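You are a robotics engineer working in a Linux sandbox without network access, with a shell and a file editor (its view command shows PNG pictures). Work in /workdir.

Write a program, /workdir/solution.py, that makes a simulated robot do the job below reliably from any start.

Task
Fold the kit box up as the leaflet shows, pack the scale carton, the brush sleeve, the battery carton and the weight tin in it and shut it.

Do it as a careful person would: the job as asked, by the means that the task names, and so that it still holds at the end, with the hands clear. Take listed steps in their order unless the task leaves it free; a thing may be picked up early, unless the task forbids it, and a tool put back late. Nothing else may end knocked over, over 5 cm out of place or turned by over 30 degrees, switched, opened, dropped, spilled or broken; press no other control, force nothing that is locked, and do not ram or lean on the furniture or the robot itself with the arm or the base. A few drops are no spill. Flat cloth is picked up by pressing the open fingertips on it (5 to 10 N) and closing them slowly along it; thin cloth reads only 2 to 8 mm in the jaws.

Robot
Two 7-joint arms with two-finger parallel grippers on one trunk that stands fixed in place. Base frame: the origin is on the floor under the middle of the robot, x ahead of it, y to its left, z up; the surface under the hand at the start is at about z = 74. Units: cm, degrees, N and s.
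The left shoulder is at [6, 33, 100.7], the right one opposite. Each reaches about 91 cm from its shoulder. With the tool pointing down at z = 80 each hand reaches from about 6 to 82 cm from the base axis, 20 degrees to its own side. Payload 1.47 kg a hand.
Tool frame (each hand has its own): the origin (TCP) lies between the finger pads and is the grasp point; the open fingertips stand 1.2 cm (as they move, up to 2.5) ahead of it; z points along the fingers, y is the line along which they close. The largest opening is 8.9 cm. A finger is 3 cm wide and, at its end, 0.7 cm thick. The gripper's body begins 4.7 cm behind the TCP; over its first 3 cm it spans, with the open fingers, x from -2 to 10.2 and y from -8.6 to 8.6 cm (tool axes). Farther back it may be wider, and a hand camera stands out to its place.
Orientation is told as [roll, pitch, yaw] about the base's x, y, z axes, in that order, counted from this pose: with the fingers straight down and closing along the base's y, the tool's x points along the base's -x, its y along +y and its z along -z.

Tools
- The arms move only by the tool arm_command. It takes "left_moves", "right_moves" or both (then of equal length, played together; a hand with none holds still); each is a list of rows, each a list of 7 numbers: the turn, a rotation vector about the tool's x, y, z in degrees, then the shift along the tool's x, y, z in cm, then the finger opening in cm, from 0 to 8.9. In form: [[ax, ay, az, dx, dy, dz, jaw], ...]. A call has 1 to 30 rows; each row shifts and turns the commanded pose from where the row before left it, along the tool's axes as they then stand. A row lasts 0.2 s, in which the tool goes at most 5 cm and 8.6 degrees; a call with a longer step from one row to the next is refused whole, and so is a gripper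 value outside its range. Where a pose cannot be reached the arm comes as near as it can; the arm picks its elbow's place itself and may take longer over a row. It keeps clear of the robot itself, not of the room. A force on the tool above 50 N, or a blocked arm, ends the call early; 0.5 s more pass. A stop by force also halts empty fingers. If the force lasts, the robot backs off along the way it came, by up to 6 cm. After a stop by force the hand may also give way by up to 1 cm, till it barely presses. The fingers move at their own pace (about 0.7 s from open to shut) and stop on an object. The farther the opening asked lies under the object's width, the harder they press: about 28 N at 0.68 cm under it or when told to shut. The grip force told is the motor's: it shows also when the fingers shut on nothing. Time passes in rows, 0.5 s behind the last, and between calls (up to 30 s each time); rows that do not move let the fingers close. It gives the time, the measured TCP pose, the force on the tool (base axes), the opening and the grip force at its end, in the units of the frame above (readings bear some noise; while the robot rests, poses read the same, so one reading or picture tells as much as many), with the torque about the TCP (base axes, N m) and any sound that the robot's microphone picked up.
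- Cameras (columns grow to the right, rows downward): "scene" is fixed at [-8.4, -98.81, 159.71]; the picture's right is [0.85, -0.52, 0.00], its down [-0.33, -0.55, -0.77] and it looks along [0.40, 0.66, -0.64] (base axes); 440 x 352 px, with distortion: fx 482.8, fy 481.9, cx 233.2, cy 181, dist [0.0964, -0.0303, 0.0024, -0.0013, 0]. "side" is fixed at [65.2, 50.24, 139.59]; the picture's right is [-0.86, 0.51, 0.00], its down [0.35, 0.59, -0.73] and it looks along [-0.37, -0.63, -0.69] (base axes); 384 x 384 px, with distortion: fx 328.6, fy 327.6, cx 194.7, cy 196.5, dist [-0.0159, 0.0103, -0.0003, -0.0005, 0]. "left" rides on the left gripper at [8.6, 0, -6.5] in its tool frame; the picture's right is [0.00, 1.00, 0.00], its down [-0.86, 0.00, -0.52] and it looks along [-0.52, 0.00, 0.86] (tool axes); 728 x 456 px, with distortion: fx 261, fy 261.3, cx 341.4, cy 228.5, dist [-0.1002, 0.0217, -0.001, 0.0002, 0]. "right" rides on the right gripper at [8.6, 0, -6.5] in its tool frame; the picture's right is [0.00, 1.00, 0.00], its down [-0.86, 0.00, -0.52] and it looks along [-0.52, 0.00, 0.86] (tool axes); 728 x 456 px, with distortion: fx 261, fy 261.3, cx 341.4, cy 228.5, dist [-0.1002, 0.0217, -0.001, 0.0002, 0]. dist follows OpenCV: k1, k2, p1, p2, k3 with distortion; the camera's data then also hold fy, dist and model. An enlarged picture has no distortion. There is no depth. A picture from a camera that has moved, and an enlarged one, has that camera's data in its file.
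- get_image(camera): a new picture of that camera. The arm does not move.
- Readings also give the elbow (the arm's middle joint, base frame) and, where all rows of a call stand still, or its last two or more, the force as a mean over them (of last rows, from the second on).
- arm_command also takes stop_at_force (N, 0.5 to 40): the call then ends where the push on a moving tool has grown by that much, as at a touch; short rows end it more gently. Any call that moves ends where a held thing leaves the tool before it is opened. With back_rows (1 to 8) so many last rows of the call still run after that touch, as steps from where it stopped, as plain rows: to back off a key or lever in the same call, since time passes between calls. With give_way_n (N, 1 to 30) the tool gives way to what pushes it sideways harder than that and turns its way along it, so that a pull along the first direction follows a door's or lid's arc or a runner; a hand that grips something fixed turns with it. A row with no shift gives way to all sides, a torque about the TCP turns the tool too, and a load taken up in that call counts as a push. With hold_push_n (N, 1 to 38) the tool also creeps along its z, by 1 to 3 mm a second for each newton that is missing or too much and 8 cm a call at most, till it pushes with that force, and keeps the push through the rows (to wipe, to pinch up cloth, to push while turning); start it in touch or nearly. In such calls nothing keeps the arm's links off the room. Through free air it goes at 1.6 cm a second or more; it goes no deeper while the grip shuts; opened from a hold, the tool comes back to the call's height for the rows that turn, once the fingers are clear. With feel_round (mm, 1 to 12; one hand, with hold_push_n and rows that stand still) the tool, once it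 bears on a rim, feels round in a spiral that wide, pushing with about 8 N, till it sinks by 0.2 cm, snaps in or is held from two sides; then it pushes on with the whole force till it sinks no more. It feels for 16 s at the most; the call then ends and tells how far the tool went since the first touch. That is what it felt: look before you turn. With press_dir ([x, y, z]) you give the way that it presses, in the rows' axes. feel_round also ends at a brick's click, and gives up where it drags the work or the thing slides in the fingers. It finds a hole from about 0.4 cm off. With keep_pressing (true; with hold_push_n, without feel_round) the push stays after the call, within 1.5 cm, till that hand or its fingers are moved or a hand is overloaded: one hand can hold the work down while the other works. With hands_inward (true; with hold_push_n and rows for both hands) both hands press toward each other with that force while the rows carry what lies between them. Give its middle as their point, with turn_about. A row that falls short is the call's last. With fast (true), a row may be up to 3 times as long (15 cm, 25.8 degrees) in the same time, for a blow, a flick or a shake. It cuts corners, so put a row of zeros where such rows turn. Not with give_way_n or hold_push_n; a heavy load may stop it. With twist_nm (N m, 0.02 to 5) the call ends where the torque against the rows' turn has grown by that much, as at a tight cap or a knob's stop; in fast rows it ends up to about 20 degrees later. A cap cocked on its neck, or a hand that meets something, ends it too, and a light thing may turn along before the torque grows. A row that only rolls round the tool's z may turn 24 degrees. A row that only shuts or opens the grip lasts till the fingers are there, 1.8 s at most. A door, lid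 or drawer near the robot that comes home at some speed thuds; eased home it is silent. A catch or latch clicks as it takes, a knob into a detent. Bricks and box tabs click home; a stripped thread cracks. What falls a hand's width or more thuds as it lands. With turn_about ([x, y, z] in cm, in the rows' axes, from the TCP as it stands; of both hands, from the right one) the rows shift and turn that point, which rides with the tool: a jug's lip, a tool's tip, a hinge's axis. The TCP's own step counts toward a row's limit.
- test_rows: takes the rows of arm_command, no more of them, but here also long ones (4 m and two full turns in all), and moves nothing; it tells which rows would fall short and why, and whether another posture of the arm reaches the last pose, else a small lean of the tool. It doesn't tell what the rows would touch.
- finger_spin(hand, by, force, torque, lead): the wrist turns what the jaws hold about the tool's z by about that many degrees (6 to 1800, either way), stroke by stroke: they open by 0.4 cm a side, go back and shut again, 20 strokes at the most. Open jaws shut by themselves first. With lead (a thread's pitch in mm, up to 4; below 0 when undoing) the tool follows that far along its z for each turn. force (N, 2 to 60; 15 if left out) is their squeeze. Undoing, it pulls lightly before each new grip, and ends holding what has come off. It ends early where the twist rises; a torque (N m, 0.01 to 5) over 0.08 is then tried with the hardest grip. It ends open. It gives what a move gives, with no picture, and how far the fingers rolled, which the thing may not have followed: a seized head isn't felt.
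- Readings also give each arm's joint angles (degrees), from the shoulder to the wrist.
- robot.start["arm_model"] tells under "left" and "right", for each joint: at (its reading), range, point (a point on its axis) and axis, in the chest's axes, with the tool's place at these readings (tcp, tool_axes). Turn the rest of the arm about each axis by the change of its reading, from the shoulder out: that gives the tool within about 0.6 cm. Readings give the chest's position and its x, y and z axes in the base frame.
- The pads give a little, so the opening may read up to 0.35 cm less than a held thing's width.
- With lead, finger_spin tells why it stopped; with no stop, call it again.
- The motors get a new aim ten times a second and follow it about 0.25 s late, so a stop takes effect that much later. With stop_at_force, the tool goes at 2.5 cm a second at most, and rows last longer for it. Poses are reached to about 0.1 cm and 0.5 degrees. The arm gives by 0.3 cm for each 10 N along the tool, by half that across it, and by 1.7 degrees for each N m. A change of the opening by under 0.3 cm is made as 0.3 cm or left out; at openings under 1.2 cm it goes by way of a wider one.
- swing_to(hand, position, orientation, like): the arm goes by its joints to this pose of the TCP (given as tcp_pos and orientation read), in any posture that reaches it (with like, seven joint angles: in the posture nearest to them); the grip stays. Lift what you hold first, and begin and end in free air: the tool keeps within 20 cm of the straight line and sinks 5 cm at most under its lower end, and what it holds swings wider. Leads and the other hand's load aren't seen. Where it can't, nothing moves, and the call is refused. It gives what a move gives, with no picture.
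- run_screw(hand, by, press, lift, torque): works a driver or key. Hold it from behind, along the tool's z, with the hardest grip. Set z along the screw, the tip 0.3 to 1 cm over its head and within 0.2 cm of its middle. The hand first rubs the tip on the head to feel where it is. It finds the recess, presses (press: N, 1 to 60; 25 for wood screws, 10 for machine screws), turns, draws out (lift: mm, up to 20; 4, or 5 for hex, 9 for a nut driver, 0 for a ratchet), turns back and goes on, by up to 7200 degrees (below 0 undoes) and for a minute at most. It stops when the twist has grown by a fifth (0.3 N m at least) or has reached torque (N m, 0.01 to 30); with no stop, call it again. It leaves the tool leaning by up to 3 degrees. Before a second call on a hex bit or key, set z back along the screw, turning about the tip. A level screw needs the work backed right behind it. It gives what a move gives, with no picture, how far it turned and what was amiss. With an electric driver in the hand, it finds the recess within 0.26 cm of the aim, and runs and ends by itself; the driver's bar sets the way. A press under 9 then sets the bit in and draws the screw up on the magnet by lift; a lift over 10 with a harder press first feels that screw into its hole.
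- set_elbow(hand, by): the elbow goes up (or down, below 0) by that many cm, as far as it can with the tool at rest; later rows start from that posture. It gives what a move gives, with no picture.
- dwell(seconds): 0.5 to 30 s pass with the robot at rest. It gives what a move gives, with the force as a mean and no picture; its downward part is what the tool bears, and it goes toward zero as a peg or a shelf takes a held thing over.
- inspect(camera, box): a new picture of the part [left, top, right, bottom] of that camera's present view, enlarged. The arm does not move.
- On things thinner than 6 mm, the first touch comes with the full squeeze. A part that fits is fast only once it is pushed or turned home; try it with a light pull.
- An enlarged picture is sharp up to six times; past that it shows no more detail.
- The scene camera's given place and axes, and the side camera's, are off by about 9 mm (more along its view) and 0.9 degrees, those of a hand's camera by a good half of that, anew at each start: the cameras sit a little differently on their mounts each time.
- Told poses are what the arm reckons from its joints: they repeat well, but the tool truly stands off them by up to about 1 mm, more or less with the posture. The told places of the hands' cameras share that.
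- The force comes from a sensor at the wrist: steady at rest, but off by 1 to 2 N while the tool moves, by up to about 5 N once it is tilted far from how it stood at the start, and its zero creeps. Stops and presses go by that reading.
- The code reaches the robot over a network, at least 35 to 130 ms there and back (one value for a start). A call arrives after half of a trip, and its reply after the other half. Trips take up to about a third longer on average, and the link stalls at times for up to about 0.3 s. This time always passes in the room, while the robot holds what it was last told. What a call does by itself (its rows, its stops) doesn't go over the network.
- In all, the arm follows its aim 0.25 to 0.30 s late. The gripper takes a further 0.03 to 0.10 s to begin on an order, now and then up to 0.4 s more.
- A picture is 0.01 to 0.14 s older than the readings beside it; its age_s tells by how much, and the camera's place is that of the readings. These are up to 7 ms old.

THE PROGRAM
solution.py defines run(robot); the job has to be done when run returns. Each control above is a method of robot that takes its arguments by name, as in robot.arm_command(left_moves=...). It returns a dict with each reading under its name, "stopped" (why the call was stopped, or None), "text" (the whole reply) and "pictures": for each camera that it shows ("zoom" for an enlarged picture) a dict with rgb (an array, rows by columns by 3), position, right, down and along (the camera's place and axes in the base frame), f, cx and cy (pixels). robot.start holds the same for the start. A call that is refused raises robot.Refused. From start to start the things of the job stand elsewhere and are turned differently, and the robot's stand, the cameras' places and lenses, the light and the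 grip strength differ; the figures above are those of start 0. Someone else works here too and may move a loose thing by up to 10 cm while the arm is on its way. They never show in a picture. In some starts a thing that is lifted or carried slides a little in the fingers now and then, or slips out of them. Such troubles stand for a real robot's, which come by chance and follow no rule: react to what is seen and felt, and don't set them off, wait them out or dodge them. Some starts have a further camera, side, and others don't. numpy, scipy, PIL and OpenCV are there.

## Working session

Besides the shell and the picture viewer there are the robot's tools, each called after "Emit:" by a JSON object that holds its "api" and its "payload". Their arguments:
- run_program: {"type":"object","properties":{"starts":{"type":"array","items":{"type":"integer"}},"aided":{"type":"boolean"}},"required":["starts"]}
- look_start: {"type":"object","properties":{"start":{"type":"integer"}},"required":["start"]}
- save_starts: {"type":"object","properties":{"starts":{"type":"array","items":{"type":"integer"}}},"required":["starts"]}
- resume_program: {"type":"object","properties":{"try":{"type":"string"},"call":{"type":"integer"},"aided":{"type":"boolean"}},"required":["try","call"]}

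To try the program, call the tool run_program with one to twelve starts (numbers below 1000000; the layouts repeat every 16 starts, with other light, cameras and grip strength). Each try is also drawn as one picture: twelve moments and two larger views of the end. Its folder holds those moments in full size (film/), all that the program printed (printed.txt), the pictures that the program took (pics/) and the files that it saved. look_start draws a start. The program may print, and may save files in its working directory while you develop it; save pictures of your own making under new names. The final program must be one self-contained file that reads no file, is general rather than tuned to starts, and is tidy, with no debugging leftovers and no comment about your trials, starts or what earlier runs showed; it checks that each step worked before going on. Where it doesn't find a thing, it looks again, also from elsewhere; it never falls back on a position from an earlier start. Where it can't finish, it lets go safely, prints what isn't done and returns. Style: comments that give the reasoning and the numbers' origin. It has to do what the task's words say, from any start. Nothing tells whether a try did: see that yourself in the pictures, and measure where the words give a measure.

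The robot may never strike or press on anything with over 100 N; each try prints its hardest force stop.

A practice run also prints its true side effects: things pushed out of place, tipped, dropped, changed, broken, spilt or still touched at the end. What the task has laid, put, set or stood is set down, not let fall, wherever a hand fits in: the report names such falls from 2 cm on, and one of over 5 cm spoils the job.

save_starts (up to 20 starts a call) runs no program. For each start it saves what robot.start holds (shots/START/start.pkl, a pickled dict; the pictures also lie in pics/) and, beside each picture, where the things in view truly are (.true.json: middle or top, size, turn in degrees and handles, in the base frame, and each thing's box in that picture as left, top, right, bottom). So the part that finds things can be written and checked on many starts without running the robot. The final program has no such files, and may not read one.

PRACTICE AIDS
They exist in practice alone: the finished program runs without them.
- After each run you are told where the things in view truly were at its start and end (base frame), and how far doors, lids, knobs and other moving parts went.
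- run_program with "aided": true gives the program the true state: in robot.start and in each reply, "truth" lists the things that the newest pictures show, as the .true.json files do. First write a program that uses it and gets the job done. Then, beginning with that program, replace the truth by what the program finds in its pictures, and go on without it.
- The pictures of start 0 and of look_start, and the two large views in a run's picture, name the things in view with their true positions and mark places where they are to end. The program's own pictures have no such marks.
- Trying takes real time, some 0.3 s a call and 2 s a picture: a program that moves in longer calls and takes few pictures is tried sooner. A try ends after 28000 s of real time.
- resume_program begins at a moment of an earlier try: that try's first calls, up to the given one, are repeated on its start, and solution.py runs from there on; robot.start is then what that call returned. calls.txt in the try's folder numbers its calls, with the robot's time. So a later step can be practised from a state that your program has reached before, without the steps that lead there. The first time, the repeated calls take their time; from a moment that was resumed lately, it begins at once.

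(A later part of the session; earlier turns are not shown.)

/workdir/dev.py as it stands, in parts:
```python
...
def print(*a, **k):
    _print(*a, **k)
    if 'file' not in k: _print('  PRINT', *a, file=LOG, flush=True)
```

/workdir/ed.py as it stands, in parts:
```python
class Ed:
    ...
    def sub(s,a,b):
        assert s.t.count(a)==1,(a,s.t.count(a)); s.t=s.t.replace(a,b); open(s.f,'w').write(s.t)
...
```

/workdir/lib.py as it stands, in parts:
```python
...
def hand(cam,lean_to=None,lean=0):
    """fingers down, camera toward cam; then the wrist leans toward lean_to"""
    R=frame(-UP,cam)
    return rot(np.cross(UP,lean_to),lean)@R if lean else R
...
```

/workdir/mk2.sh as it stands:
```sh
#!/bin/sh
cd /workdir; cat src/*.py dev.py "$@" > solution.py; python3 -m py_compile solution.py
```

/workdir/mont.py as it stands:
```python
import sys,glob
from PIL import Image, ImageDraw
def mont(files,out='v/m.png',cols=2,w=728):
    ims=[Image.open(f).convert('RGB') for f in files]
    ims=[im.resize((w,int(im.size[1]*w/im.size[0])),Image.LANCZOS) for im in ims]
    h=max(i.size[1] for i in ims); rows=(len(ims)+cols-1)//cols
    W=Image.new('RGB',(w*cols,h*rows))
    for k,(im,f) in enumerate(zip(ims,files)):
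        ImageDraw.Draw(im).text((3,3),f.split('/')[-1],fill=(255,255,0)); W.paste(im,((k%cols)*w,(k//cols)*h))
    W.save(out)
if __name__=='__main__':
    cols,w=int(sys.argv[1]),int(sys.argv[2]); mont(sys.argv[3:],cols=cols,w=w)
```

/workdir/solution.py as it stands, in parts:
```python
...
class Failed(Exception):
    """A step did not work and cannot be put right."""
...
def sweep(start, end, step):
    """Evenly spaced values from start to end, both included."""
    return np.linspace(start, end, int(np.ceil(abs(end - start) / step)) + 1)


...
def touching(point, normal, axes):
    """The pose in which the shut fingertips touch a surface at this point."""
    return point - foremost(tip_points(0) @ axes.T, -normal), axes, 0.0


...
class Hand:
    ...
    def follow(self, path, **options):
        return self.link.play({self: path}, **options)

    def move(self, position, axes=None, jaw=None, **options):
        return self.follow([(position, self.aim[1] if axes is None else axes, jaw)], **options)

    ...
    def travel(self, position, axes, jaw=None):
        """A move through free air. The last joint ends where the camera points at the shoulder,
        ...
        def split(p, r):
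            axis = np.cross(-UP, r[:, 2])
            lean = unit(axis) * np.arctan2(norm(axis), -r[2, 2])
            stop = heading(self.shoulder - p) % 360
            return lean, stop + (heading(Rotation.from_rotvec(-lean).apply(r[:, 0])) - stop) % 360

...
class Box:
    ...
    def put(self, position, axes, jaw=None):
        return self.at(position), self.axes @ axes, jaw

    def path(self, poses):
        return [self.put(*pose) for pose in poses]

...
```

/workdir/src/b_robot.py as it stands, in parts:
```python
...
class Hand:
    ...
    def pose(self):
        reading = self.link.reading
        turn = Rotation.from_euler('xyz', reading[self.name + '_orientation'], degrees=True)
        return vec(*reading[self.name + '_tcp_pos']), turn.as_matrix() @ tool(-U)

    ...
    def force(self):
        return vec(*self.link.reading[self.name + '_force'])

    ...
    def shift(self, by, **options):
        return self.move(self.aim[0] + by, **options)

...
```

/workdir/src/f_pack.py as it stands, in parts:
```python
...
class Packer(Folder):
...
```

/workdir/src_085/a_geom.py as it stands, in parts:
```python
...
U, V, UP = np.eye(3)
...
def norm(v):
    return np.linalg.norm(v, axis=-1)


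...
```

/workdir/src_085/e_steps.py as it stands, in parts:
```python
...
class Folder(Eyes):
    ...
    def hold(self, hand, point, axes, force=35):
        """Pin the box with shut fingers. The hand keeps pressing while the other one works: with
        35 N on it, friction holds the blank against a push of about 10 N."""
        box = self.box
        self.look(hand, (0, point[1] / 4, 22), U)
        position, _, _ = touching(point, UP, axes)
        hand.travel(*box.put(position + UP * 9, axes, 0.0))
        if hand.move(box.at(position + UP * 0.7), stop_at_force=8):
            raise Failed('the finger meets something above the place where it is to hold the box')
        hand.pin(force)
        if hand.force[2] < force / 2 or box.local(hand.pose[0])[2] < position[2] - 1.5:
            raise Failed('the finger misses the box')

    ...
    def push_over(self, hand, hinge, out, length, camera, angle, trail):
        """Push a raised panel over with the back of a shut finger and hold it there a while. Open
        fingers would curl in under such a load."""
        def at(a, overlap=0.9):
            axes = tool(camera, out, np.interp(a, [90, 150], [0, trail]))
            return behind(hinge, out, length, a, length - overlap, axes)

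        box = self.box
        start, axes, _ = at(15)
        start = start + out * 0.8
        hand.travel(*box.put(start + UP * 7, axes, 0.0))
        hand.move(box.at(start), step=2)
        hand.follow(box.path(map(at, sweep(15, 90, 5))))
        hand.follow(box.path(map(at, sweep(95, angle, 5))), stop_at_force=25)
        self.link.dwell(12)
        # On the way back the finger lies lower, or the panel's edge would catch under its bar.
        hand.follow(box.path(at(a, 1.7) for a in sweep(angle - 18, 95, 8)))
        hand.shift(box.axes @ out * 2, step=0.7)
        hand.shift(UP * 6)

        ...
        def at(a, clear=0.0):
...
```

Emit:
{"api": "resume_program", "payload": {"try": "089_start334", "call": 296}}

```text
start 334: the program ran to its end; ended at 724 s after 47 calls; force stops 0; side effects: none; picture: runs/090_start334/film.png
truly, at the start (base frame, cm): kit box middle [38.4, -25.4, 74.1], turned 172.0 degrees; scale carton middle [40.5, 9.7, 75.9], turned 77.0 degrees; kit box inside top [38.4, -25.6, 74.3], turned 172.0 degrees; brush sleeve middle [48.3, 7.9, 75.7], turned 77.0 degrees; battery carton middle [53.9, 5.5, 75.7], turned 77.0 degrees; weight tin middle [60.6, 6.0, 75.8], turned 77.0 degrees; kit box left side middle [50.7, -27.0, 74.1], turned to 0.0 degrees (shut 90.0, open 0.0); kit box left back ear middle [49.3, -37.2, 74.1], turned to 0.0 degrees (shut 90.0, open 0.0); kit box back wall middle [37.1, -35.6, 74.1], turned to -0.0 degrees (shut 90.0, open 0.0); kit box left front ear middle [52.0, -16.9, 74.1], turned to -0.0 degrees (shut 90.0, open 0.0); goods board middle [50.2, 7.4, 74.4], turned 77.0 degrees; kit box front wall middle [39.8, -15.2, 74.1], turned to -0.0 degrees (shut 90.0, open 0.0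); kit box left lid wing middle [46.9, -47.2, 74.1], turned to 0.0 degrees (shut 90.0, open 0.0); kit box wall top middle [40.2, -12.2, 74.1], turned to -0.0 degrees (shut 90.0, open 0.0); kit box lid middle [35.8, -45.4, 74.1], turned to -0.0 degrees (shut 90.0, open 0.0); kit box inner wall middle [40.6, -9.3, 74.1], turned to -0.0 degrees (shut 90.0, open 0.0)
truly, at the end (base frame, cm): kit box middle [44.3, -13.8, 74.2], turned 178.0 degrees; scale carton middle [40.5, 9.7, 75.9], turned 77.0 degrees; kit box inside top [44.3, -13.9, 74.3], turned 178.0 degrees; brush sleeve middle [48.3, 7.9, 75.7], turned 77.0 degrees; battery carton middle [53.9, 5.5, 75.7], turned 77.0 degrees; weight tin middle [60.6, 6.0, 75.8], turned 77.0 degrees; kit box lid middle [43.5, -33.9, 74.1], turned to 0.0 degrees (shut 90.0, open 0.0); kit box lid flap middle [43.2, -43.2, 74.2], turned to 0.0 degrees (shut 90.0, open 0.0); kit box back wall middle [43.9, -24.1, 74.2], turned to -0.0 degrees (shut 90.0, open 0.0); kit box right lid wing middle [32.3, -33.8, 74.2], turned to 0.1 degrees (shut 90.0, open 0.0); kit box left lid wing middle [54.7, -34.6, 74.2], turned to 0.1 degrees (shut 90.0, open 0.0); kit box right back ear middle [37.3, -21.0, 76.8], turned to 86.2 degrees (shut 90.0, open 0.0); kit box left back ear middle [50.7, -21.6, 76.8], turned to 85.4 degrees (shut 90.0, open 0.0); kit box right side middle [34.6, -13.4, 76.8], turned to 89.5 degrees (shut 90.0, open 0.0); kit box left side middle [53.9, -14.1, 76.8], turned to 89.5 degrees (shut 90.0, open 0.0); kit box inner wall middle [44.5, -6.8, 76.8], turned to 87.9 degrees (shut 90.0, open 0.0)
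truly, parts that move: kit box left side turns from 90 (shut) to 0 (open) degrees: 0 at the start, 0 to 140.2 on the way, 89.5 at the end; kit box left back ear turns from 90 (shut) to 0 (open) degrees: 0 at the start, -11.4 to 144.9 on the way, 85.4 at the end; kit box back wall turns from 90 (shut) to 0 (open) degrees: -0 at the start, -0.3 to 0.1 on the way, -0 at the end; kit box left front ear turns from 90 (shut) to 0 (open) degrees: -0 at the start, -11.5 to 141.5 on the way, 89.6 at the end; kit box front wall turns from 90 (shut) to 0 (open) degrees: -0 at the start, -0 to 91.2 on the way, 89.5 at the end; kit box left lid wing turns from 90 (shut) to 0 (open) degrees: 0 at the start, 0 to 0.1 on the way, 0.1 at the end; kit box wall top turns from 90 (shut) to 0 (open) degrees: -0 at the start, -0 to 92.5 on the way, 91.4 at the end; kit box lid turns from 90 (shut) to 0 (open) degrees: -0 at the start, -0 to 0.1 on the way, 0 at the end
4 -30.05  77.33] [-0.2 -0.2 -0.2] [ 72.  55. -22.  80.  72.  36.   4.] [16.3, 8.3, 113.7] 645.6
-- 35 0 dist 73.4
press [ 43.81 -30.47  76.39] [-8.9 12.3 35.4] [ 70.  56. -20.  78.  73.  34.   1.] [16.89, 8.21, 112.89] 650.1
true [ 43.78 -30.43  76.39] [ 0.9 -1.9 33.2] [ 70.  56. -18.  79.  75.  33.  -2.] [16.99, 8.3, 113.21] 651.6
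dwell [ 43.78 -30.43  76.39] [ 0.3 -1.  34.8] [ 70.  56. -18.  79.  75.  33.  -2.] [16.99, 8.3, 113.21] 655.2
-- 30 0 dist 73.4
press [ 43.83 -30.35  76.42] [-6.9  9.7 30.2] [ 69.  56. -18.  78.  71.  34.   2.] [17.2, 8.3, 113.11] 661.9
true [ 43.81 -30.33  76.42] [-1.3  0.8 29.1] [ 69.  55. -17.  79.  72.  32.   1.] [17.19, 8.41, 113.19] 663.4
dwell [ 43.81 -30.33  76.42] [-1.3  0.9 29.1] [ 69.  55. -17.  79.  72.  32.   1.] [17.19, 8.41, 113.19] 667.0
-- 25 0 dist 73.5
press [ 43.82 -30.41  76.4 ] [-6.1  8.6 25.5] [ 68.  56. -17.  78.  70.  33.   3.] [17.41, 8.52, 113.1] 673.7
true [ 43.8  -30.38  76.4 ] [-0.1 -0.4 24.2] [ 68.  55. -16.  79.  71.  32.   1.] [17.5, 8.59, 113.31] 675.1
dwell [ 43.8  -30.38  76.4 ] [-0.3  0.  24.4] [ 68.  55. -16.  79.  71.  32.   1.] [17.5, 8.59, 113.31] 678.8
-- 35 2 dist 71.6
press [ 43.84 -28.43  76.37] [-8.  10.6 34.6] [ 66.  52. -15.  83.  70.  32.  -1.] [17.71, 9.4, 114.59] 685.6
true [ 43.82 -28.4   76.37] [-1.6  0.2 33.9] [ 66.  52. -14.  84.  71.  30.  -3.] [17.78, 9.49, 114.7] 687.0
dwell [ 43.82 -28.4   76.37] [-1.8  0.2 34.2] [ 66.  52. -14.  84.  71.  30.  -3.] [17.78, 9.49, 114.7] 690.7
-- 35 -2 dist 75.1
press [ 43.81 -32.52  76.41] [-9.  11.9 34.5] [ 66.  58. -14.  73.  65.  32.   7.] [18.21, 8.2, 111.69] 697.7
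FAIL stopped in row 4 (left hand): the arm was blocked (hand on something outside); t [ 43.78 -32.44  76.52] [-0.6  0.7  1.8] [ 66.  58. -12.  74.  66.  30.   5.] [18.3, 8.41, 112.1] 699.7
-- 30 -2 dist 75.1
press [ 43.85 -32.41  76.4 ] [-7.  10.5 30.4] [ 65.  58. -12.  73.  63.  31.   7.] [18.49, 8.41, 111.82] 705.2
true [ 43.82 -32.38  76.4 ] [ 0.5 -1.  28.2] [ 65.  58. -11.  74.  64.  30.   5.] [18.51, 8.5, 112.01] 706.7
dwell [ 43.82 -32.38  76.4 ] [-0.1  0.  29.5] [ 65.  58. -11.  74.  65.  30.   5.] [18.51, 8.5, 112.01] 710.3
-- 25 -4 dist 76.9
press [ 43.78 -34.46  76.4 ] [-5.9  8.8 24.5] [ 66.  62. -12.  67.  59.  33.  14.] [18.7, 7.7, 110.02] 717.0
true [ 43.76 -34.43  76.4 ] [ 1.2 -3.4 22.9] [ 65.  61. -11.  68.  60.  31.  12.] [18.68, 7.79, 110.3] 718.5
dwell [ 43.76 -34.43  76.4 ] [ 0.5 -2.4 24.2] [ 65.  61. -11.  68.  60.  31.  12.] [18.68, 7.79, 110.3] 722.1
```

```bash
cd /workdir && cp final_087.py solution.py; python3 - <<'E'
def load(d):
    r=[l.split() for l in open(f'runs/{d}/calls.txt')]
    out=[];t0=0;cur=[]
    for x in r:
        t=float(x[1]); 
        if x[3]=='get_image': out.append((int(x[0]),t,cur)); cur=[]
        else: cur.append(f"{x[3][0] if x[3]!='arm_command' else ''}{t-t0:.1f}")
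        t0=t
    return out
for n,t,c in load('089_start328')[8:42]: print(n,t,' '.join(c))
E
ls runs/089_start328/pics/*.png | sed 's/.*\///' | head -50 | tr '\n' ' '
```

```text
33 51.1 3.3 0.9
38 57.5 1.8 0.9 2.7 0.9
47 71.5 2.6 1.9 2.9 1.7 1.6 0.9 1.4 0.9
52 80.8 4.1 0.9 3.3 0.9
60 99.6 6.5 0.9 4.0 2.7 1.5 2.1 0.9
63 102.9 2.3 0.9
75 125.5 3.3 0.9 1.0 1.5 4.0 3.9 2.6 1.5 1.0 1.9 0.9
87 145.1 3.1 1.0 1.0 1.5 2.5 1.1 4.3 1.3 0.9 1.8 0.9
99 177.1 3.1 0.9 1.5 3.9 3.1 d12.6 2.0 1.3 1.1 1.4 0.9
102 181.1 2.9 0.9
114 203.6 3.3 0.9 1.1 1.4 3.3 3.9 2.7 1.5 0.9 2.5 0.9
126 229.5 4.1 0.9 1.1 1.4 2.5 5.3 4.3 1.9 0.9 2.5 0.9
138 262.5 3.1 0.9 1.6 3.9 3.1 d12.7 2.6 1.3 1.1 1.6 0.9
141 266.2 2.7 0.9
151 296.3 2.6 0.9 4.3 7.3 d8.7 2.9 1.0 1.3 0.9
154 301.0 3.7 0.8
164 330.3 2.8 0.9 4.7 6.5 d8.6 2.1 1.3 1.4 0.9
172 347.3 3.2 1.1 1.3 6.5 0.8 3.1 0.9
184 374.9 4.3 0.9 4.0 2.7 1.5 1.9 0.9 2.5 s3.1 3.9 1.7
194 405.5 3.8 1.7 4.5 6.4 d8.6 2.1 1.1 1.4 0.9
197 409.9 3.4 0.9
207 437.9 2.5 0.9 4.3 6.2 d8.6 2.1 1.1 1.3 0.9
210 444.1 5.0 1.1
222 465.8 3.0 0.8 1.1 1.5 3.3 4.3 2.9 1.5 0.9 1.4 0.9
234 494.0 2.9 0.9 1.0 1.5 2.5 6.7 6.7 2.8 0.9 1.3 0.9
246 512.7 2.9 0.8 1.1 1.5 3.3 1.6 2.9 1.0 0.9 1.7 0.9
258 541.1 2.8 0.9 1.1 1.5 2.5 6.8 6.7 2.9 0.9 1.3 0.9
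275 584.0 3.1 s1.7 s2.0 1.2 1.5 1.9 1.1 5.7 d8.6 4.5 d3.6 1.5 1.3 1.9 2.3 0.9
313 663.0 3.5 0.9 3.5 3.7 5.1 3.3 2.2 d5.6 1.3 1.0 1.3 1.7 s1.8 s2.5 1.3 2.8 1.5 1.5 1.5 1.4 1.5 1.5 1.5 0.9 1.5 3.5 1.7 1.1 3.3 1.3 1.4 2.3 1.0 1.5 s3.7 2.9 0.9
325 689.7 5.6 0.9 4.0 2.6 1.5 d4.6 1.3 0.9 1.2 3.1 0.9
333 705.7 3.5 0.8 4.0 2.7 1.5 2.5 0.9
345 726.3 2.7 1.7 1.1 1.5 3.3 3.2 2.3 1.3 0.9 1.7 0.8
357 747.9 2.5 0.8 1.1 1.5 2.5 4.5 3.5 1.7 0.8 1.7 0.9
369 779.6 2.6 0.9 1.5 3.9 3.3 d12.6 2.1 1.3 1.0 1.5 0.9
000_left.png 000_right.png 000_scene.png 000_side.png 009_right.png 013_right.png 016_right.png 020_right.png 026_left.png 030_left.png 033_left.png 037_left.png 041_left.png 047_right.png 058_right.png 065_left.png 075_right.png 079_right.png 094_right.png 108_right.png 123_right.png 127_right.png 141_right.png 155_right.png 169_right.png 172_right.png 184_right.png 187_right.png 199_right.png 208_right.png 221_left.png 232_left.png 235_left.png 247_left.png 250_left.png 263_left.png 276_left.png 288_left.png 301_left.png 320_left.png 360_left.png 373_left.png 381_right.png 394_right.png 406_right.png 419_right.png 422_right.png 435_right.png 447_right.png 457_right.png 
```

View /workdir/runs/089_start328/film.png

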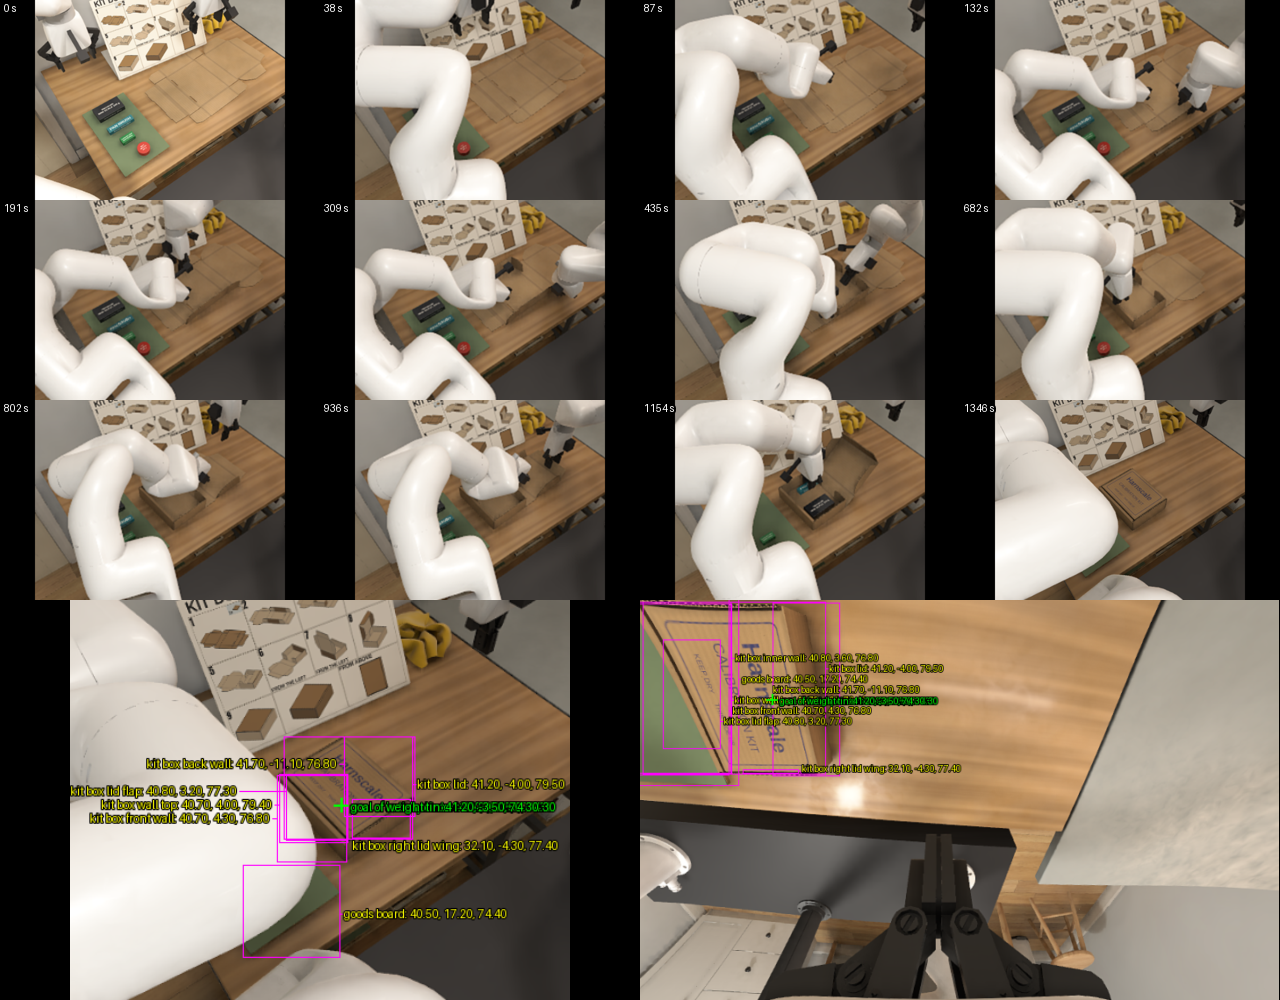

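```bash
cd /workdir && cat > seq.py <<'E'
import sys
def load(d):
    out=[];t0=0;cur=[]
    for x in (l.split() for l in open(f'runs/{d}/calls.txt')):
        t=float(x[1])
        if x[3]=='get_image': out.append((int(x[0]),t,cur)); cur=[]
        else: cur.append(f"{x[3][0] if x[3]!='arm_command' else ''}{t-t0:.1f}")
        t0=t
    return out
for n,t,c in load(sys.argv[1]):
    if int(sys.argv[2])<=n<=int(sys.argv[3]): print(n,t,' '.join(c))
E
python3 seq.py 089_start328 369 530; echo; python3 seq.py 088_start320 400 490
```

```text
369 779.6 2.6 0.9 1.5 3.9 3.3 d12.6 2.1 1.3 1.0 1.5 0.9
372 782.9 2.3 0.9
384 802.6 2.4 0.8 1.1 1.5 3.3 3.2 2.4 1.3 0.8 1.9 0.9
396 825.7 2.4 0.9 1.2 1.4 2.5 4.5 3.5 1.5 1.0 2.4 1.7
406 839.8 2.6 0.9 1.7 2.6 1.5 0.9 1.5 1.4 0.9
418 861.5 2.4 0.9 1.2 1.5 3.2 3.3 2.3 2.3 0.9 2.6 0.9
430 885.0 3.1 0.9 1.1 1.5 2.5 4.4 3.5 2.1 0.9 2.5 0.8
442 918.2 3.3 0.9 2.3 3.9 3.2 d12.7 2.1 1.2 1.1 1.5 0.8
445 923.4 4.2 0.9
457 943.3 2.0 0.9 1.1 1.6 3.9 3.5 2.3 1.3 0.8 1.5 0.9
469 964.5 2.0 0.9 1.1 1.5 2.4 4.5 3.7 1.6 0.9 1.5 0.9
481 993.7 2.0 0.9 1.4 3.9 2.1 d12.7 1.4 1.3 1.1 1.4 0.9
489 1003.3 2.3 0.9 1.2 0.9 1.3 2.0 0.9
497 1021.1 4.7 0.9 4.0 2.7 1.4 2.3 1.7
518 1072.2 3.6 1.7 1.3 1.1 1.1 4.2 d3.7 2.1 1.1 1.1 2.1 0.9 1.7 6.7 1.9 d10.6 2.5 1.1 1.5 0.8
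526 1082.6 3.6 0.9 1.3 0.8 1.3 1.5 0.9

410 823.9 2.3 0.8 0.9 1.4 2.4 4.4 3.5 1.7 0.8 1.4 0.7
422 852.1 2.1 0.8 1.3 3.8 2.0 d12.5 1.4 1.2 1.0 1.3 0.8
430 861.3 2.5 0.7 1.2 0.9 1.2 1.9 0.7
438 877.4 5.2 0.8 3.9 2.6 1.4 1.3 0.8
459 926.9 4.2 0.7 1.2 1.0 1.0 4.1 d3.6 1.9 1.0 1.1 2.0 0.8 1.6 7.3 1.8 d10.5 2.5 1.0 1.4 0.7
467 937.2 3.9 0.8 1.2 0.8 1.3 1.5 0.7
472 947.6 3.1 s3.3 3.0 0.9
476 954.9 2.9 0.7 3.6
484 963.9 0.9 1.4 1.0 1.1 1.6 2.2 0.8
```

```bash
cd /workdir && python3 - <<'E'
import glob
calls=[int(l.split()[0]) for l in open('runs/089_start328/calls.txt') if 'get_image' in l]
pics=[p for p in sorted(glob.glob('runs/089_start328/pics/*.png')) if '/000_' not in p]
m=dict(zip(calls,pics)); print(len(calls),len(pics))
from mont import mont
mont([m[c] for c in (372,384,396,406,418,430)],cols=2,w=728)
E
```

```text
79 79
```

View /workdir/v/m.png

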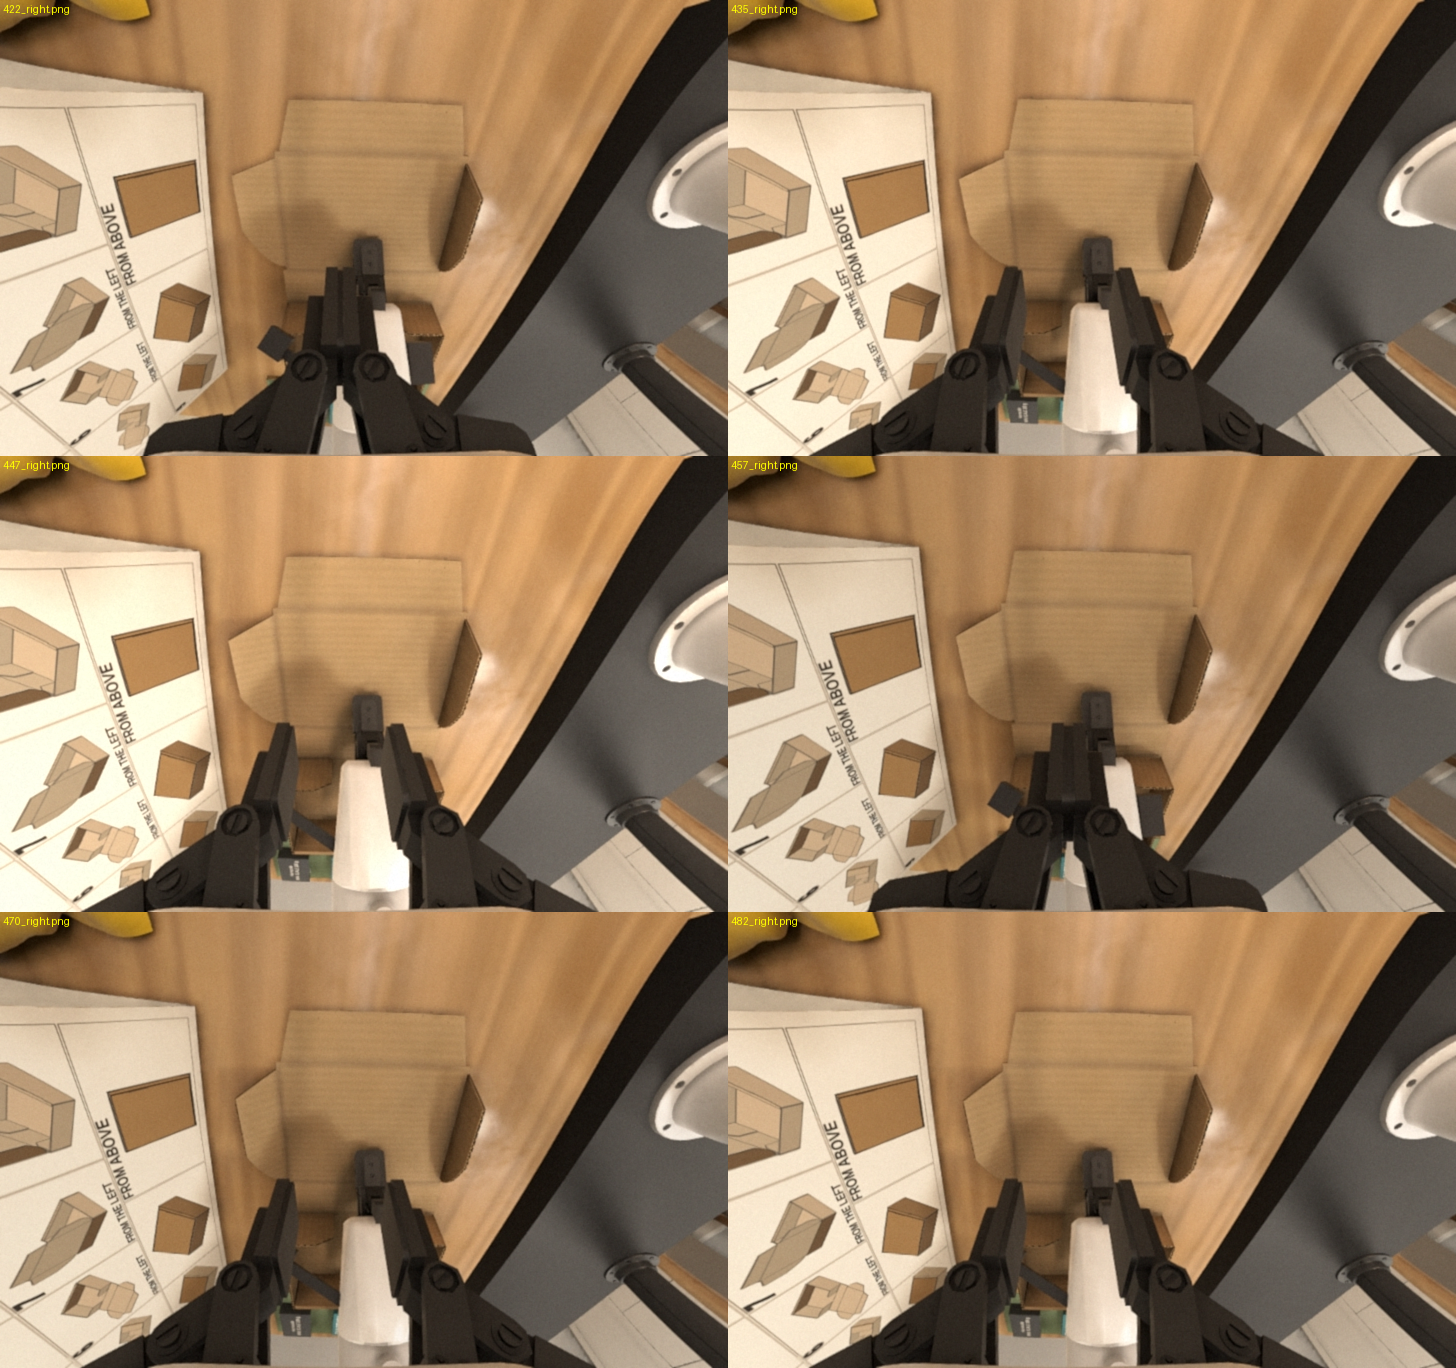

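```bash
cd /workdir && cat > exp/p2.py <<'E'


def run(robot):
    job = Packer(robot); right = job.right; right.jaw = 0.0
    def tell(tag):
        print(tag, right.pose[0].round(2), right.force.round(1), job.link.reading['right_wrist_torque'], job.left.force.round(1))
    tell('start'); top = right.pose[0]
    right.shift(UP * -5, step=1); tell('-5')
    for k in range(8):
        s = right.shift(UP * -0.25, step=0.25, may_stop=True); tell(f'{-5.25 - k / 4}')
        if norm(right.force) > 20: break
    for cam in ('right', 'scene', 'left'):
        robot.get_image(camera=cam)
    right.shift(UP * 6)
E
./mk2.sh exp/p2.py
```

```text
(no output)
```

Emit:
{"api": "resume_program", "payload": {"try": "089_start328", "call": 398}}

```text
start 328: the program ran to its end; ended at 839 s after 13 calls; force stops 0; side effects: kit lid is still touched; picture: runs/091_start328/film.png
truly, at the start (base frame, cm): kit box middle [43.6, -17.0, 74.2], turned -175.0 degrees; scale carton middle [50.5, 17.6, 75.9], turned -88.0 degrees; kit box inside top [43.6, -17.2, 74.3], turned -175.0 degrees; brush sleeve middle [42.5, 17.3, 75.7], turned -88.0 degrees; battery carton middle [36.5, 18.0, 75.7], turned -88.0 degrees; weight tin middle [30.0, 15.8, 75.8], turned -88.0 degrees; goods board middle [40.5, 17.2, 74.4], turned -88.0 degrees; kit box back wall middle [44.5, -27.3, 74.2], turned to 0.0 degrees (shut 90.0, open 0.0); kit box front wall middle [42.7, -6.7, 74.1], turned to -0.0 degrees (shut 90.0, open 0.0); kit box right side middle [31.3, -18.1, 74.2], turned to -0.0 degrees (shut 90.0, open 0.0); kit box left side middle [55.9, -15.9, 74.2], turned to -0.0 degrees (shut 90.0, open 0.0); kit box wall top middle [42.4, -3.7, 74.1], turned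 to 0.0 degrees (shut 90.0, open 0.0); kit box right back ear middle [32.3, -28.3, 74.1], turned to 0.0 degrees (shut 90.0, open 0.0); kit box right front ear middle [30.4, -7.9, 74.2], turned to -0.0 degrees (shut 90.0, open 0.0); kit box inner wall middle [42.2, -0.8, 74.1], turned to 0.0 degrees (shut 90.0, open 0.0); kit box left back ear middle [56.8, -26.1, 74.1], turned to 0.0 degrees (shut 90.0, open 0.0)
truly, at the end (base frame, cm): kit box middle [41.2, -3.5, 74.2], turned -175.0 degrees; scale carton middle [50.5, 17.6, 75.9], turned -88.0 degrees; kit box inside top [41.2, -3.6, 74.3], turned -175.0 degrees; brush sleeve middle [42.5, 17.3, 75.7], turned -88.0 degrees; battery carton middle [36.5, 18.0, 75.7], turned -88.0 degrees; weight tin middle [30.0, 15.8, 75.8], turned -88.0 degrees; kit box lid middle [42.8, -23.5, 74.1], turned to 0.1 degrees (shut 90.0, open 0.0); kit box back wall middle [42.0, -13.8, 74.1], turned to -0.0 degrees (shut 90.0, open 0.0); kit box left lid wing middle [53.8, -23.0, 75.1], turned to 27.4 degrees (shut 90.0, open 0.0); kit box right lid wing middle [33.7, -24.6, 76.2], turned to 90.5 degrees (shut 90.0, open 0.0); kit box right back ear middle [35.1, -11.5, 76.8], turned to 86.4 degrees (shut 90.0, open 0.0); kit box left back ear middle [48.5, -10.4, 76.8], turned to 86.1 degrees (shut 90.0, open 0.0); kit box lid flap middle [43.6, -32.9, 74.2], turned to 0.1 degrees (shut 90.0, open 0.0); leaflet middle [70.5, -14.2, 87.3], turned -94.0 degrees; kit box right side middle [31.6, -4.3, 76.8], turned to 89.5 degrees (shut 90.0, open 0.0); kit box left side middle [50.8, -2.7, 76.8], turned to 89.5 degrees (shut 90.0, open 0.0)
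truly, parts that move: kit box back wall turns from 90 (shut) to 0 (open) degrees: 0 at the start, -1 to 0.1 on the way, -0 at the end; kit box front wall turns from 90 (shut) to 0 (open) degrees: -0 at the start, -0 to 90.6 on the way, 89.5 at the end; kit box right side turns from 90 (shut) to 0 (open) degrees: -0 at the start, -0 to 142.2 on the way, 89.5 at the end; kit box left side turns from 90 (shut) to 0 (open) degrees: -0 at the start, -0 to 140.2 on the way, 89.5 at the end; kit box wall top turns from 90 (shut) to 0 (open) degrees: 0 at the start, 0 to 92.6 on the way, 91.4 at the end; kit box right back ear turns from 90 (shut) to 0 (open) degrees: 0 at the start, -16.8 to 146.2 on the way, 86.4 at the end; kit box right front ear turns from 90 (shut) to 0 (open) degrees: -0 at the start, -16.9 to 138.7 on the way, 89.6 at the end; kit box inner wall turns from 90 (shut) to 0 (open) degrees: 0 at the start, -1.1 to 121.4 on the way, 87.9 at the end
start [ 58.54 -24.56  83.67] [0.6 0.1 0.1] [-0.04, 0.07, 0.0] [-0.5  1.6 35.6]
-5 [ 58.56 -24.58  78.67] [0.5 0.2 0.1] [-0.04, 0.06, 0.01] [-0.6  1.6 35.9]
-5.25 [ 58.5  -24.57  78.39] [ 0.5 -0.1 -0.5] [0.0, 0.06, 0.0] [-0.5  1.4 35.7]
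-5.5 [ 58.54 -24.54  78.09] [ 0.5 -0.1 -0.5] [-0.01, 0.05, -0.01] [-0.3  1.1 35.4]
-5.75 [ 58.53 -24.53  77.94] [ 0.3  0.3 -0.2] [-0.05, 0.03, 0.0] [-0.7  1.8 36.1]
-6.0 [ 58.51 -24.57  77.63] [ 0.3 -0.8  0.6] [0.08, 0.07, 0.0] [-0.5  1.3 35.5]
-6.25 [ 58.56 -24.51  77.42] [-0.2 -0.1  1.2] [-0.03, 0.0, -0.01] [-0.3  1.3 35.5]
-6.5 [ 58.62 -24.56  77.21] [0.1 0.3 0.3] [-0.04, 0.02, 0.01] [-0.7  1.8 35.9]
-6.75 [ 58.57 -24.54  77.01] [-0.8 -0.4  1.9] [0.04, -0.11, 0.0] [-0.4  1.3 35.4]
-7.0 [ 58.58 -24.59  76.71] [ 0.  -0.1  0.5] [0.01, 0.0, 0.0] [-0.6  1.6 35.8]
```

```bash
cd /workdir && cp final_087.py solution.py; ls runs/091*/pics
```

```text
460_right.json
460_right.png
461_scene.json
461_scene.png
462_left.json
462_left.png
```

```bash
cd /workdir && python3 mont.py 2 760 runs/091_start328/pics/{460_right,461_scene}.png; cat > exp/p3.py <<'E'


def run(robot):
    s = robot.start
    print({k: s[k] for k in s if k in ('stopped', 'time', 'right_tcp_pos', 'right_force', 'right_wrist_torque', 'left_force', 'left_tcp_pos', 'right_joint angles', 'right_grip_width', 'heard')})
E
./mk2.sh exp/p3.py; sed -n 396,406p runs/089_start328/calls.txt
```

```text
396 825.7 s get_image
397 828.3 s arm_command
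398 829.2 s arm_command
399 830.9 s arm_command
400 833.5 s arm_command
401 835.0 s arm_command
402 835.9 s arm_command
403 837.4 s arm_command
404 838.8 s arm_command
405 839.7 s arm_command
406 839.8 s get_image
```

View /workdir/v/m.png

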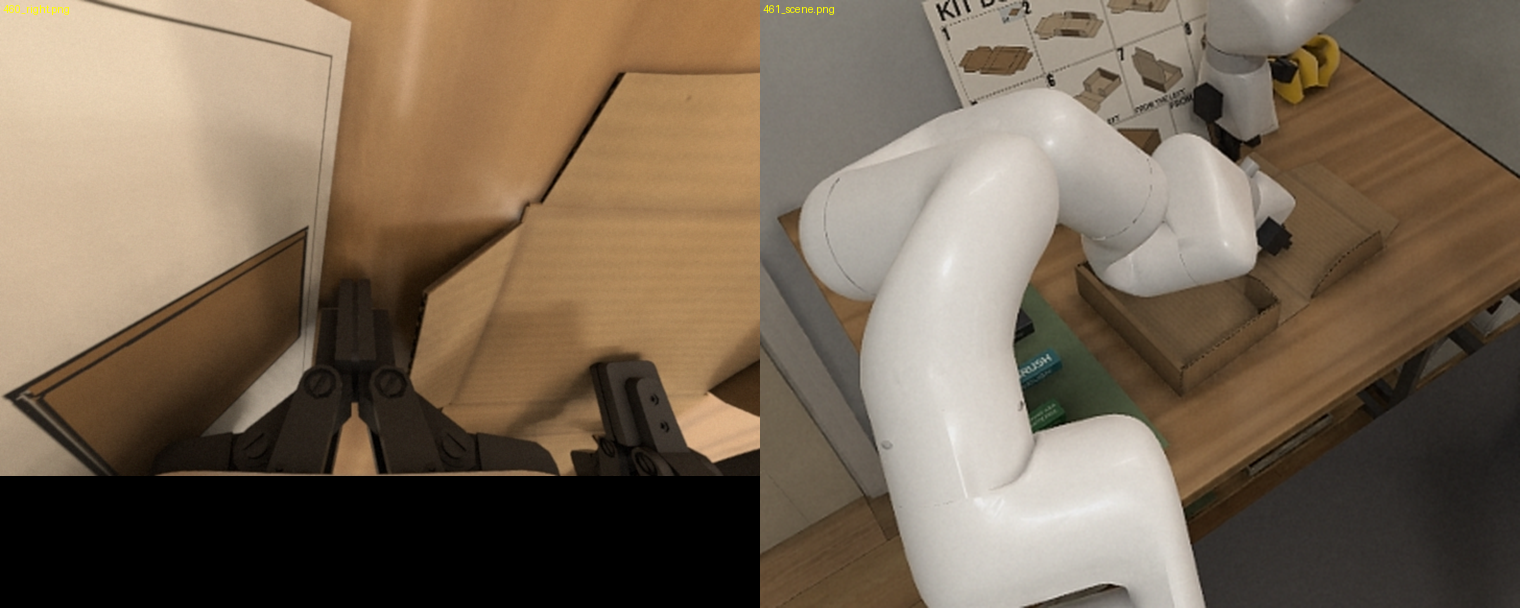

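Emit:
{"api": "resume_program", "payload": {"try": "089_start328", "call": 399}}

```text
start 328: the program ran to its end; ended at 831 s after 0 calls; force stops 1, the hardest at 50 N; side effects: kit lid is still touched; picture: runs/092_start328/film.png
truly, at the start (base frame, cm): kit box middle [43.6, -17.0, 74.2], turned -175.0 degrees; scale carton middle [50.5, 17.6, 75.9], turned -88.0 degrees; kit box inside top [43.6, -17.2, 74.3], turned -175.0 degrees; brush sleeve middle [42.5, 17.3, 75.7], turned -88.0 degrees; battery carton middle [36.5, 18.0, 75.7], turned -88.0 degrees; weight tin middle [30.0, 15.8, 75.8], turned -88.0 degrees; goods board middle [40.5, 17.2, 74.4], turned -88.0 degrees; kit box back wall middle [44.5, -27.3, 74.2], turned to 0.0 degrees (shut 90.0, open 0.0); kit box front wall middle [42.7, -6.7, 74.1], turned to -0.0 degrees (shut 90.0, open 0.0); kit box right side middle [31.3, -18.1, 74.2], turned to -0.0 degrees (shut 90.0, open 0.0); kit box left side middle [55.9, -15.9, 74.2], turned to -0.0 degrees (shut 90.0, open 0.0); kit box wall top middle [42.4, -3.7, 74.1], turned to 0.0 degrees (shut 90.0, open 0.0); kit box right back ear middle [32.3, -28.3, 74.1], turned to 0.0 degrees (shut 90.0, open 0.0); kit box right front ear middle [30.4, -7.9, 74.2], turned to -0.0 degrees (shut 90.0, open 0.0); kit box inner wall middle [42.2, -0.8, 74.1], turned to 0.0 degrees (shut 90.0, open 0.0); kit box left back ear middle [56.8, -26.1, 74.1], turned to 0.0 degrees (shut 90.0, open 0.0)
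truly, at the end (base frame, cm): kit box middle [41.3, -3.5, 74.2], turned -175.0 degrees; scale carton middle [50.5, 17.6, 75.9], turned -88.0 degrees; kit box inside top [41.3, -3.7, 74.3], turned -175.0 degrees; brush sleeve middle [42.5, 17.3, 75.7], turned -88.0 degrees; battery carton middle [36.5, 18.0, 75.7], turned -88.0 degrees; weight tin middle [30.0, 15.8, 75.8], turned -88.0 degrees; kit box lid middle [42.9, -23.6, 74.1], turned to 0.0 degrees (shut 90.0, open 0.0); kit box left lid wing middle [53.9, -23.0, 75.1], turned to 27.4 degrees (shut 90.0, open 0.0); kit box back wall middle [42.1, -13.8, 74.2], turned to -0.0 degrees (shut 90.0, open 0.0); kit box right lid wing middle [33.8, -24.7, 76.2], turned to 90.5 degrees (shut 90.0, open 0.0); kit box right back ear middle [35.1, -11.6, 76.8], turned to 86.4 degrees (shut 90.0, open 0.0); kit box left back ear middle [48.6, -10.5, 76.8], turned to 86.1 degrees (shut 90.0, open 0.0); kit box lid flap middle [43.7, -32.9, 74.2], turned to 0.1 degrees (shut 90.0, open 0.0); leaflet middle [70.6, -14.2, 87.3], turned -93.0 degrees; kit box right side middle [31.6, -4.3, 76.8], turned to 89.5 degrees (shut 90.0, open 0.0); kit box left side middle [50.9, -2.7, 76.8], turned to 89.5 degrees (shut 90.0, open 0.0)
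truly, parts that move: kit box back wall turns from 90 (shut) to 0 (open) degrees: 0 at the start, -1 to 0.1 on the way, -0 at the end; kit box front wall turns from 90 (shut) to 0 (open) degrees: -0 at the start, -0 to 90.6 on the way, 89.5 at the end; kit box right side turns from 90 (shut) to 0 (open) degrees: -0 at the start, -0 to 142.2 on the way, 89.5 at the end; kit box left side turns from 90 (shut) to 0 (open) degrees: -0 at the start, -0 to 140.2 on the way, 89.5 at the end; kit box wall top turns from 90 (shut) to 0 (open) degrees: 0 at the start, 0 to 92.6 on the way, 91.4 at the end; kit box right back ear turns from 90 (shut) to 0 (open) degrees: 0 at the start, -16.8 to 146.2 on the way, 86.4 at the end; kit box right front ear turns from 90 (shut) to 0 (open) degrees: -0 at the start, -16.9 to 138.7 on the way, 89.6 at the end; kit box inner wall turns from 90 (shut) to 0 (open) degrees: 0 at the start, -1.1 to 121.4 on the way, 87.9 at the end
{'stopped': 'stopped in row 4 (right hand): the force on the tool passed its limit at 50 N (the readings are from after the stop); the commanded pose is now the measured one', 'time': 830.9, 'left_tcp_pos': [42.52, -19.59, 76.47], 'left_force': [-0.9, 1.6, 1.9], 'right_tcp_pos': [58.75, -24.42, 77.37], 'right_force': [0.4, 0.1, 0.2], 'right_wrist_torque': [-0.03, 0.04, 0.0], 'right_grip_width': 0.0, 'right_joint angles': [3.8, 28.1, 5.8, 113.7, -4.8, 37.9, 97.8]}
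```

```bash
cd /workdir && cp final_087.py solution.py
```

```text
(no output)
```

```bash
cd /workdir && python3 - <<'E'
from ed import Ed
e=Ed('e_steps.py')
e.sub("""        position, _, _ = touching(point, UP, axes)
        hand.travel(*box.put(position + UP * 9, axes, 0.0))
""","""        position, _, _ = touching(point, UP, axes)
        # A stretched arm bears less: 73 from its shoulder, it stalls under 35 N.
        force = min(force, float(np.interp(norm((box.at(position) - hand.shoulder)[:2]), [67, 78], [38, 25])))
        hand.travel(*box.put(position + UP * 9, axes, 0.0))
""")
e.sub("""        hand.move(box.at(start), step=2)
        hand.follow(box.path(map(at, sweep(15, 90, 5))))
""","""        # The gap may be narrow, with the leaflet's stand close behind: feel the way down. From the
        # last centimetre the finger reaches under the panel all the same.
        if hand.move(box.at(start), stop_at_force=8) and hand.pose[0][2] > box.at(start)[2] + 1:
            raise Failed('something is in the way behind a panel')
        hand.follow(box.path(map(at, sweep(15, 90, 5))))
""")
E
cat src/*.py > solution.py && python3 -m py_compile solution.py && diff final_087.py solution.py; awk 'length>110{print FILENAME": "FNR}' solution.py; cp solution.py final_093.py; md5sum solution.py
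```

```text
930a931,932
>         # A stretched arm bears less: 73 from its shoulder, it stalls under 35 N.
>         force = min(force, float(np.interp(norm((box.at(position) - hand.shoulder)[:2]), [67, 78], [38, 25])))
1052c1054,1057
<         hand.move(box.at(start), step=2)
---
>         # The gap may be narrow, with the leaflet's stand close behind: feel the way down. From the
>         # last centimetre the finger reaches under the panel all the same.
>         if hand.move(box.at(start), stop_at_force=8) and hand.pose[0][2] > box.at(start)[2] + 1:
>             raise Failed('something is in the way behind a panel')
894bb9573ba1ffb7008a06ee3467c34f  solution.py
```

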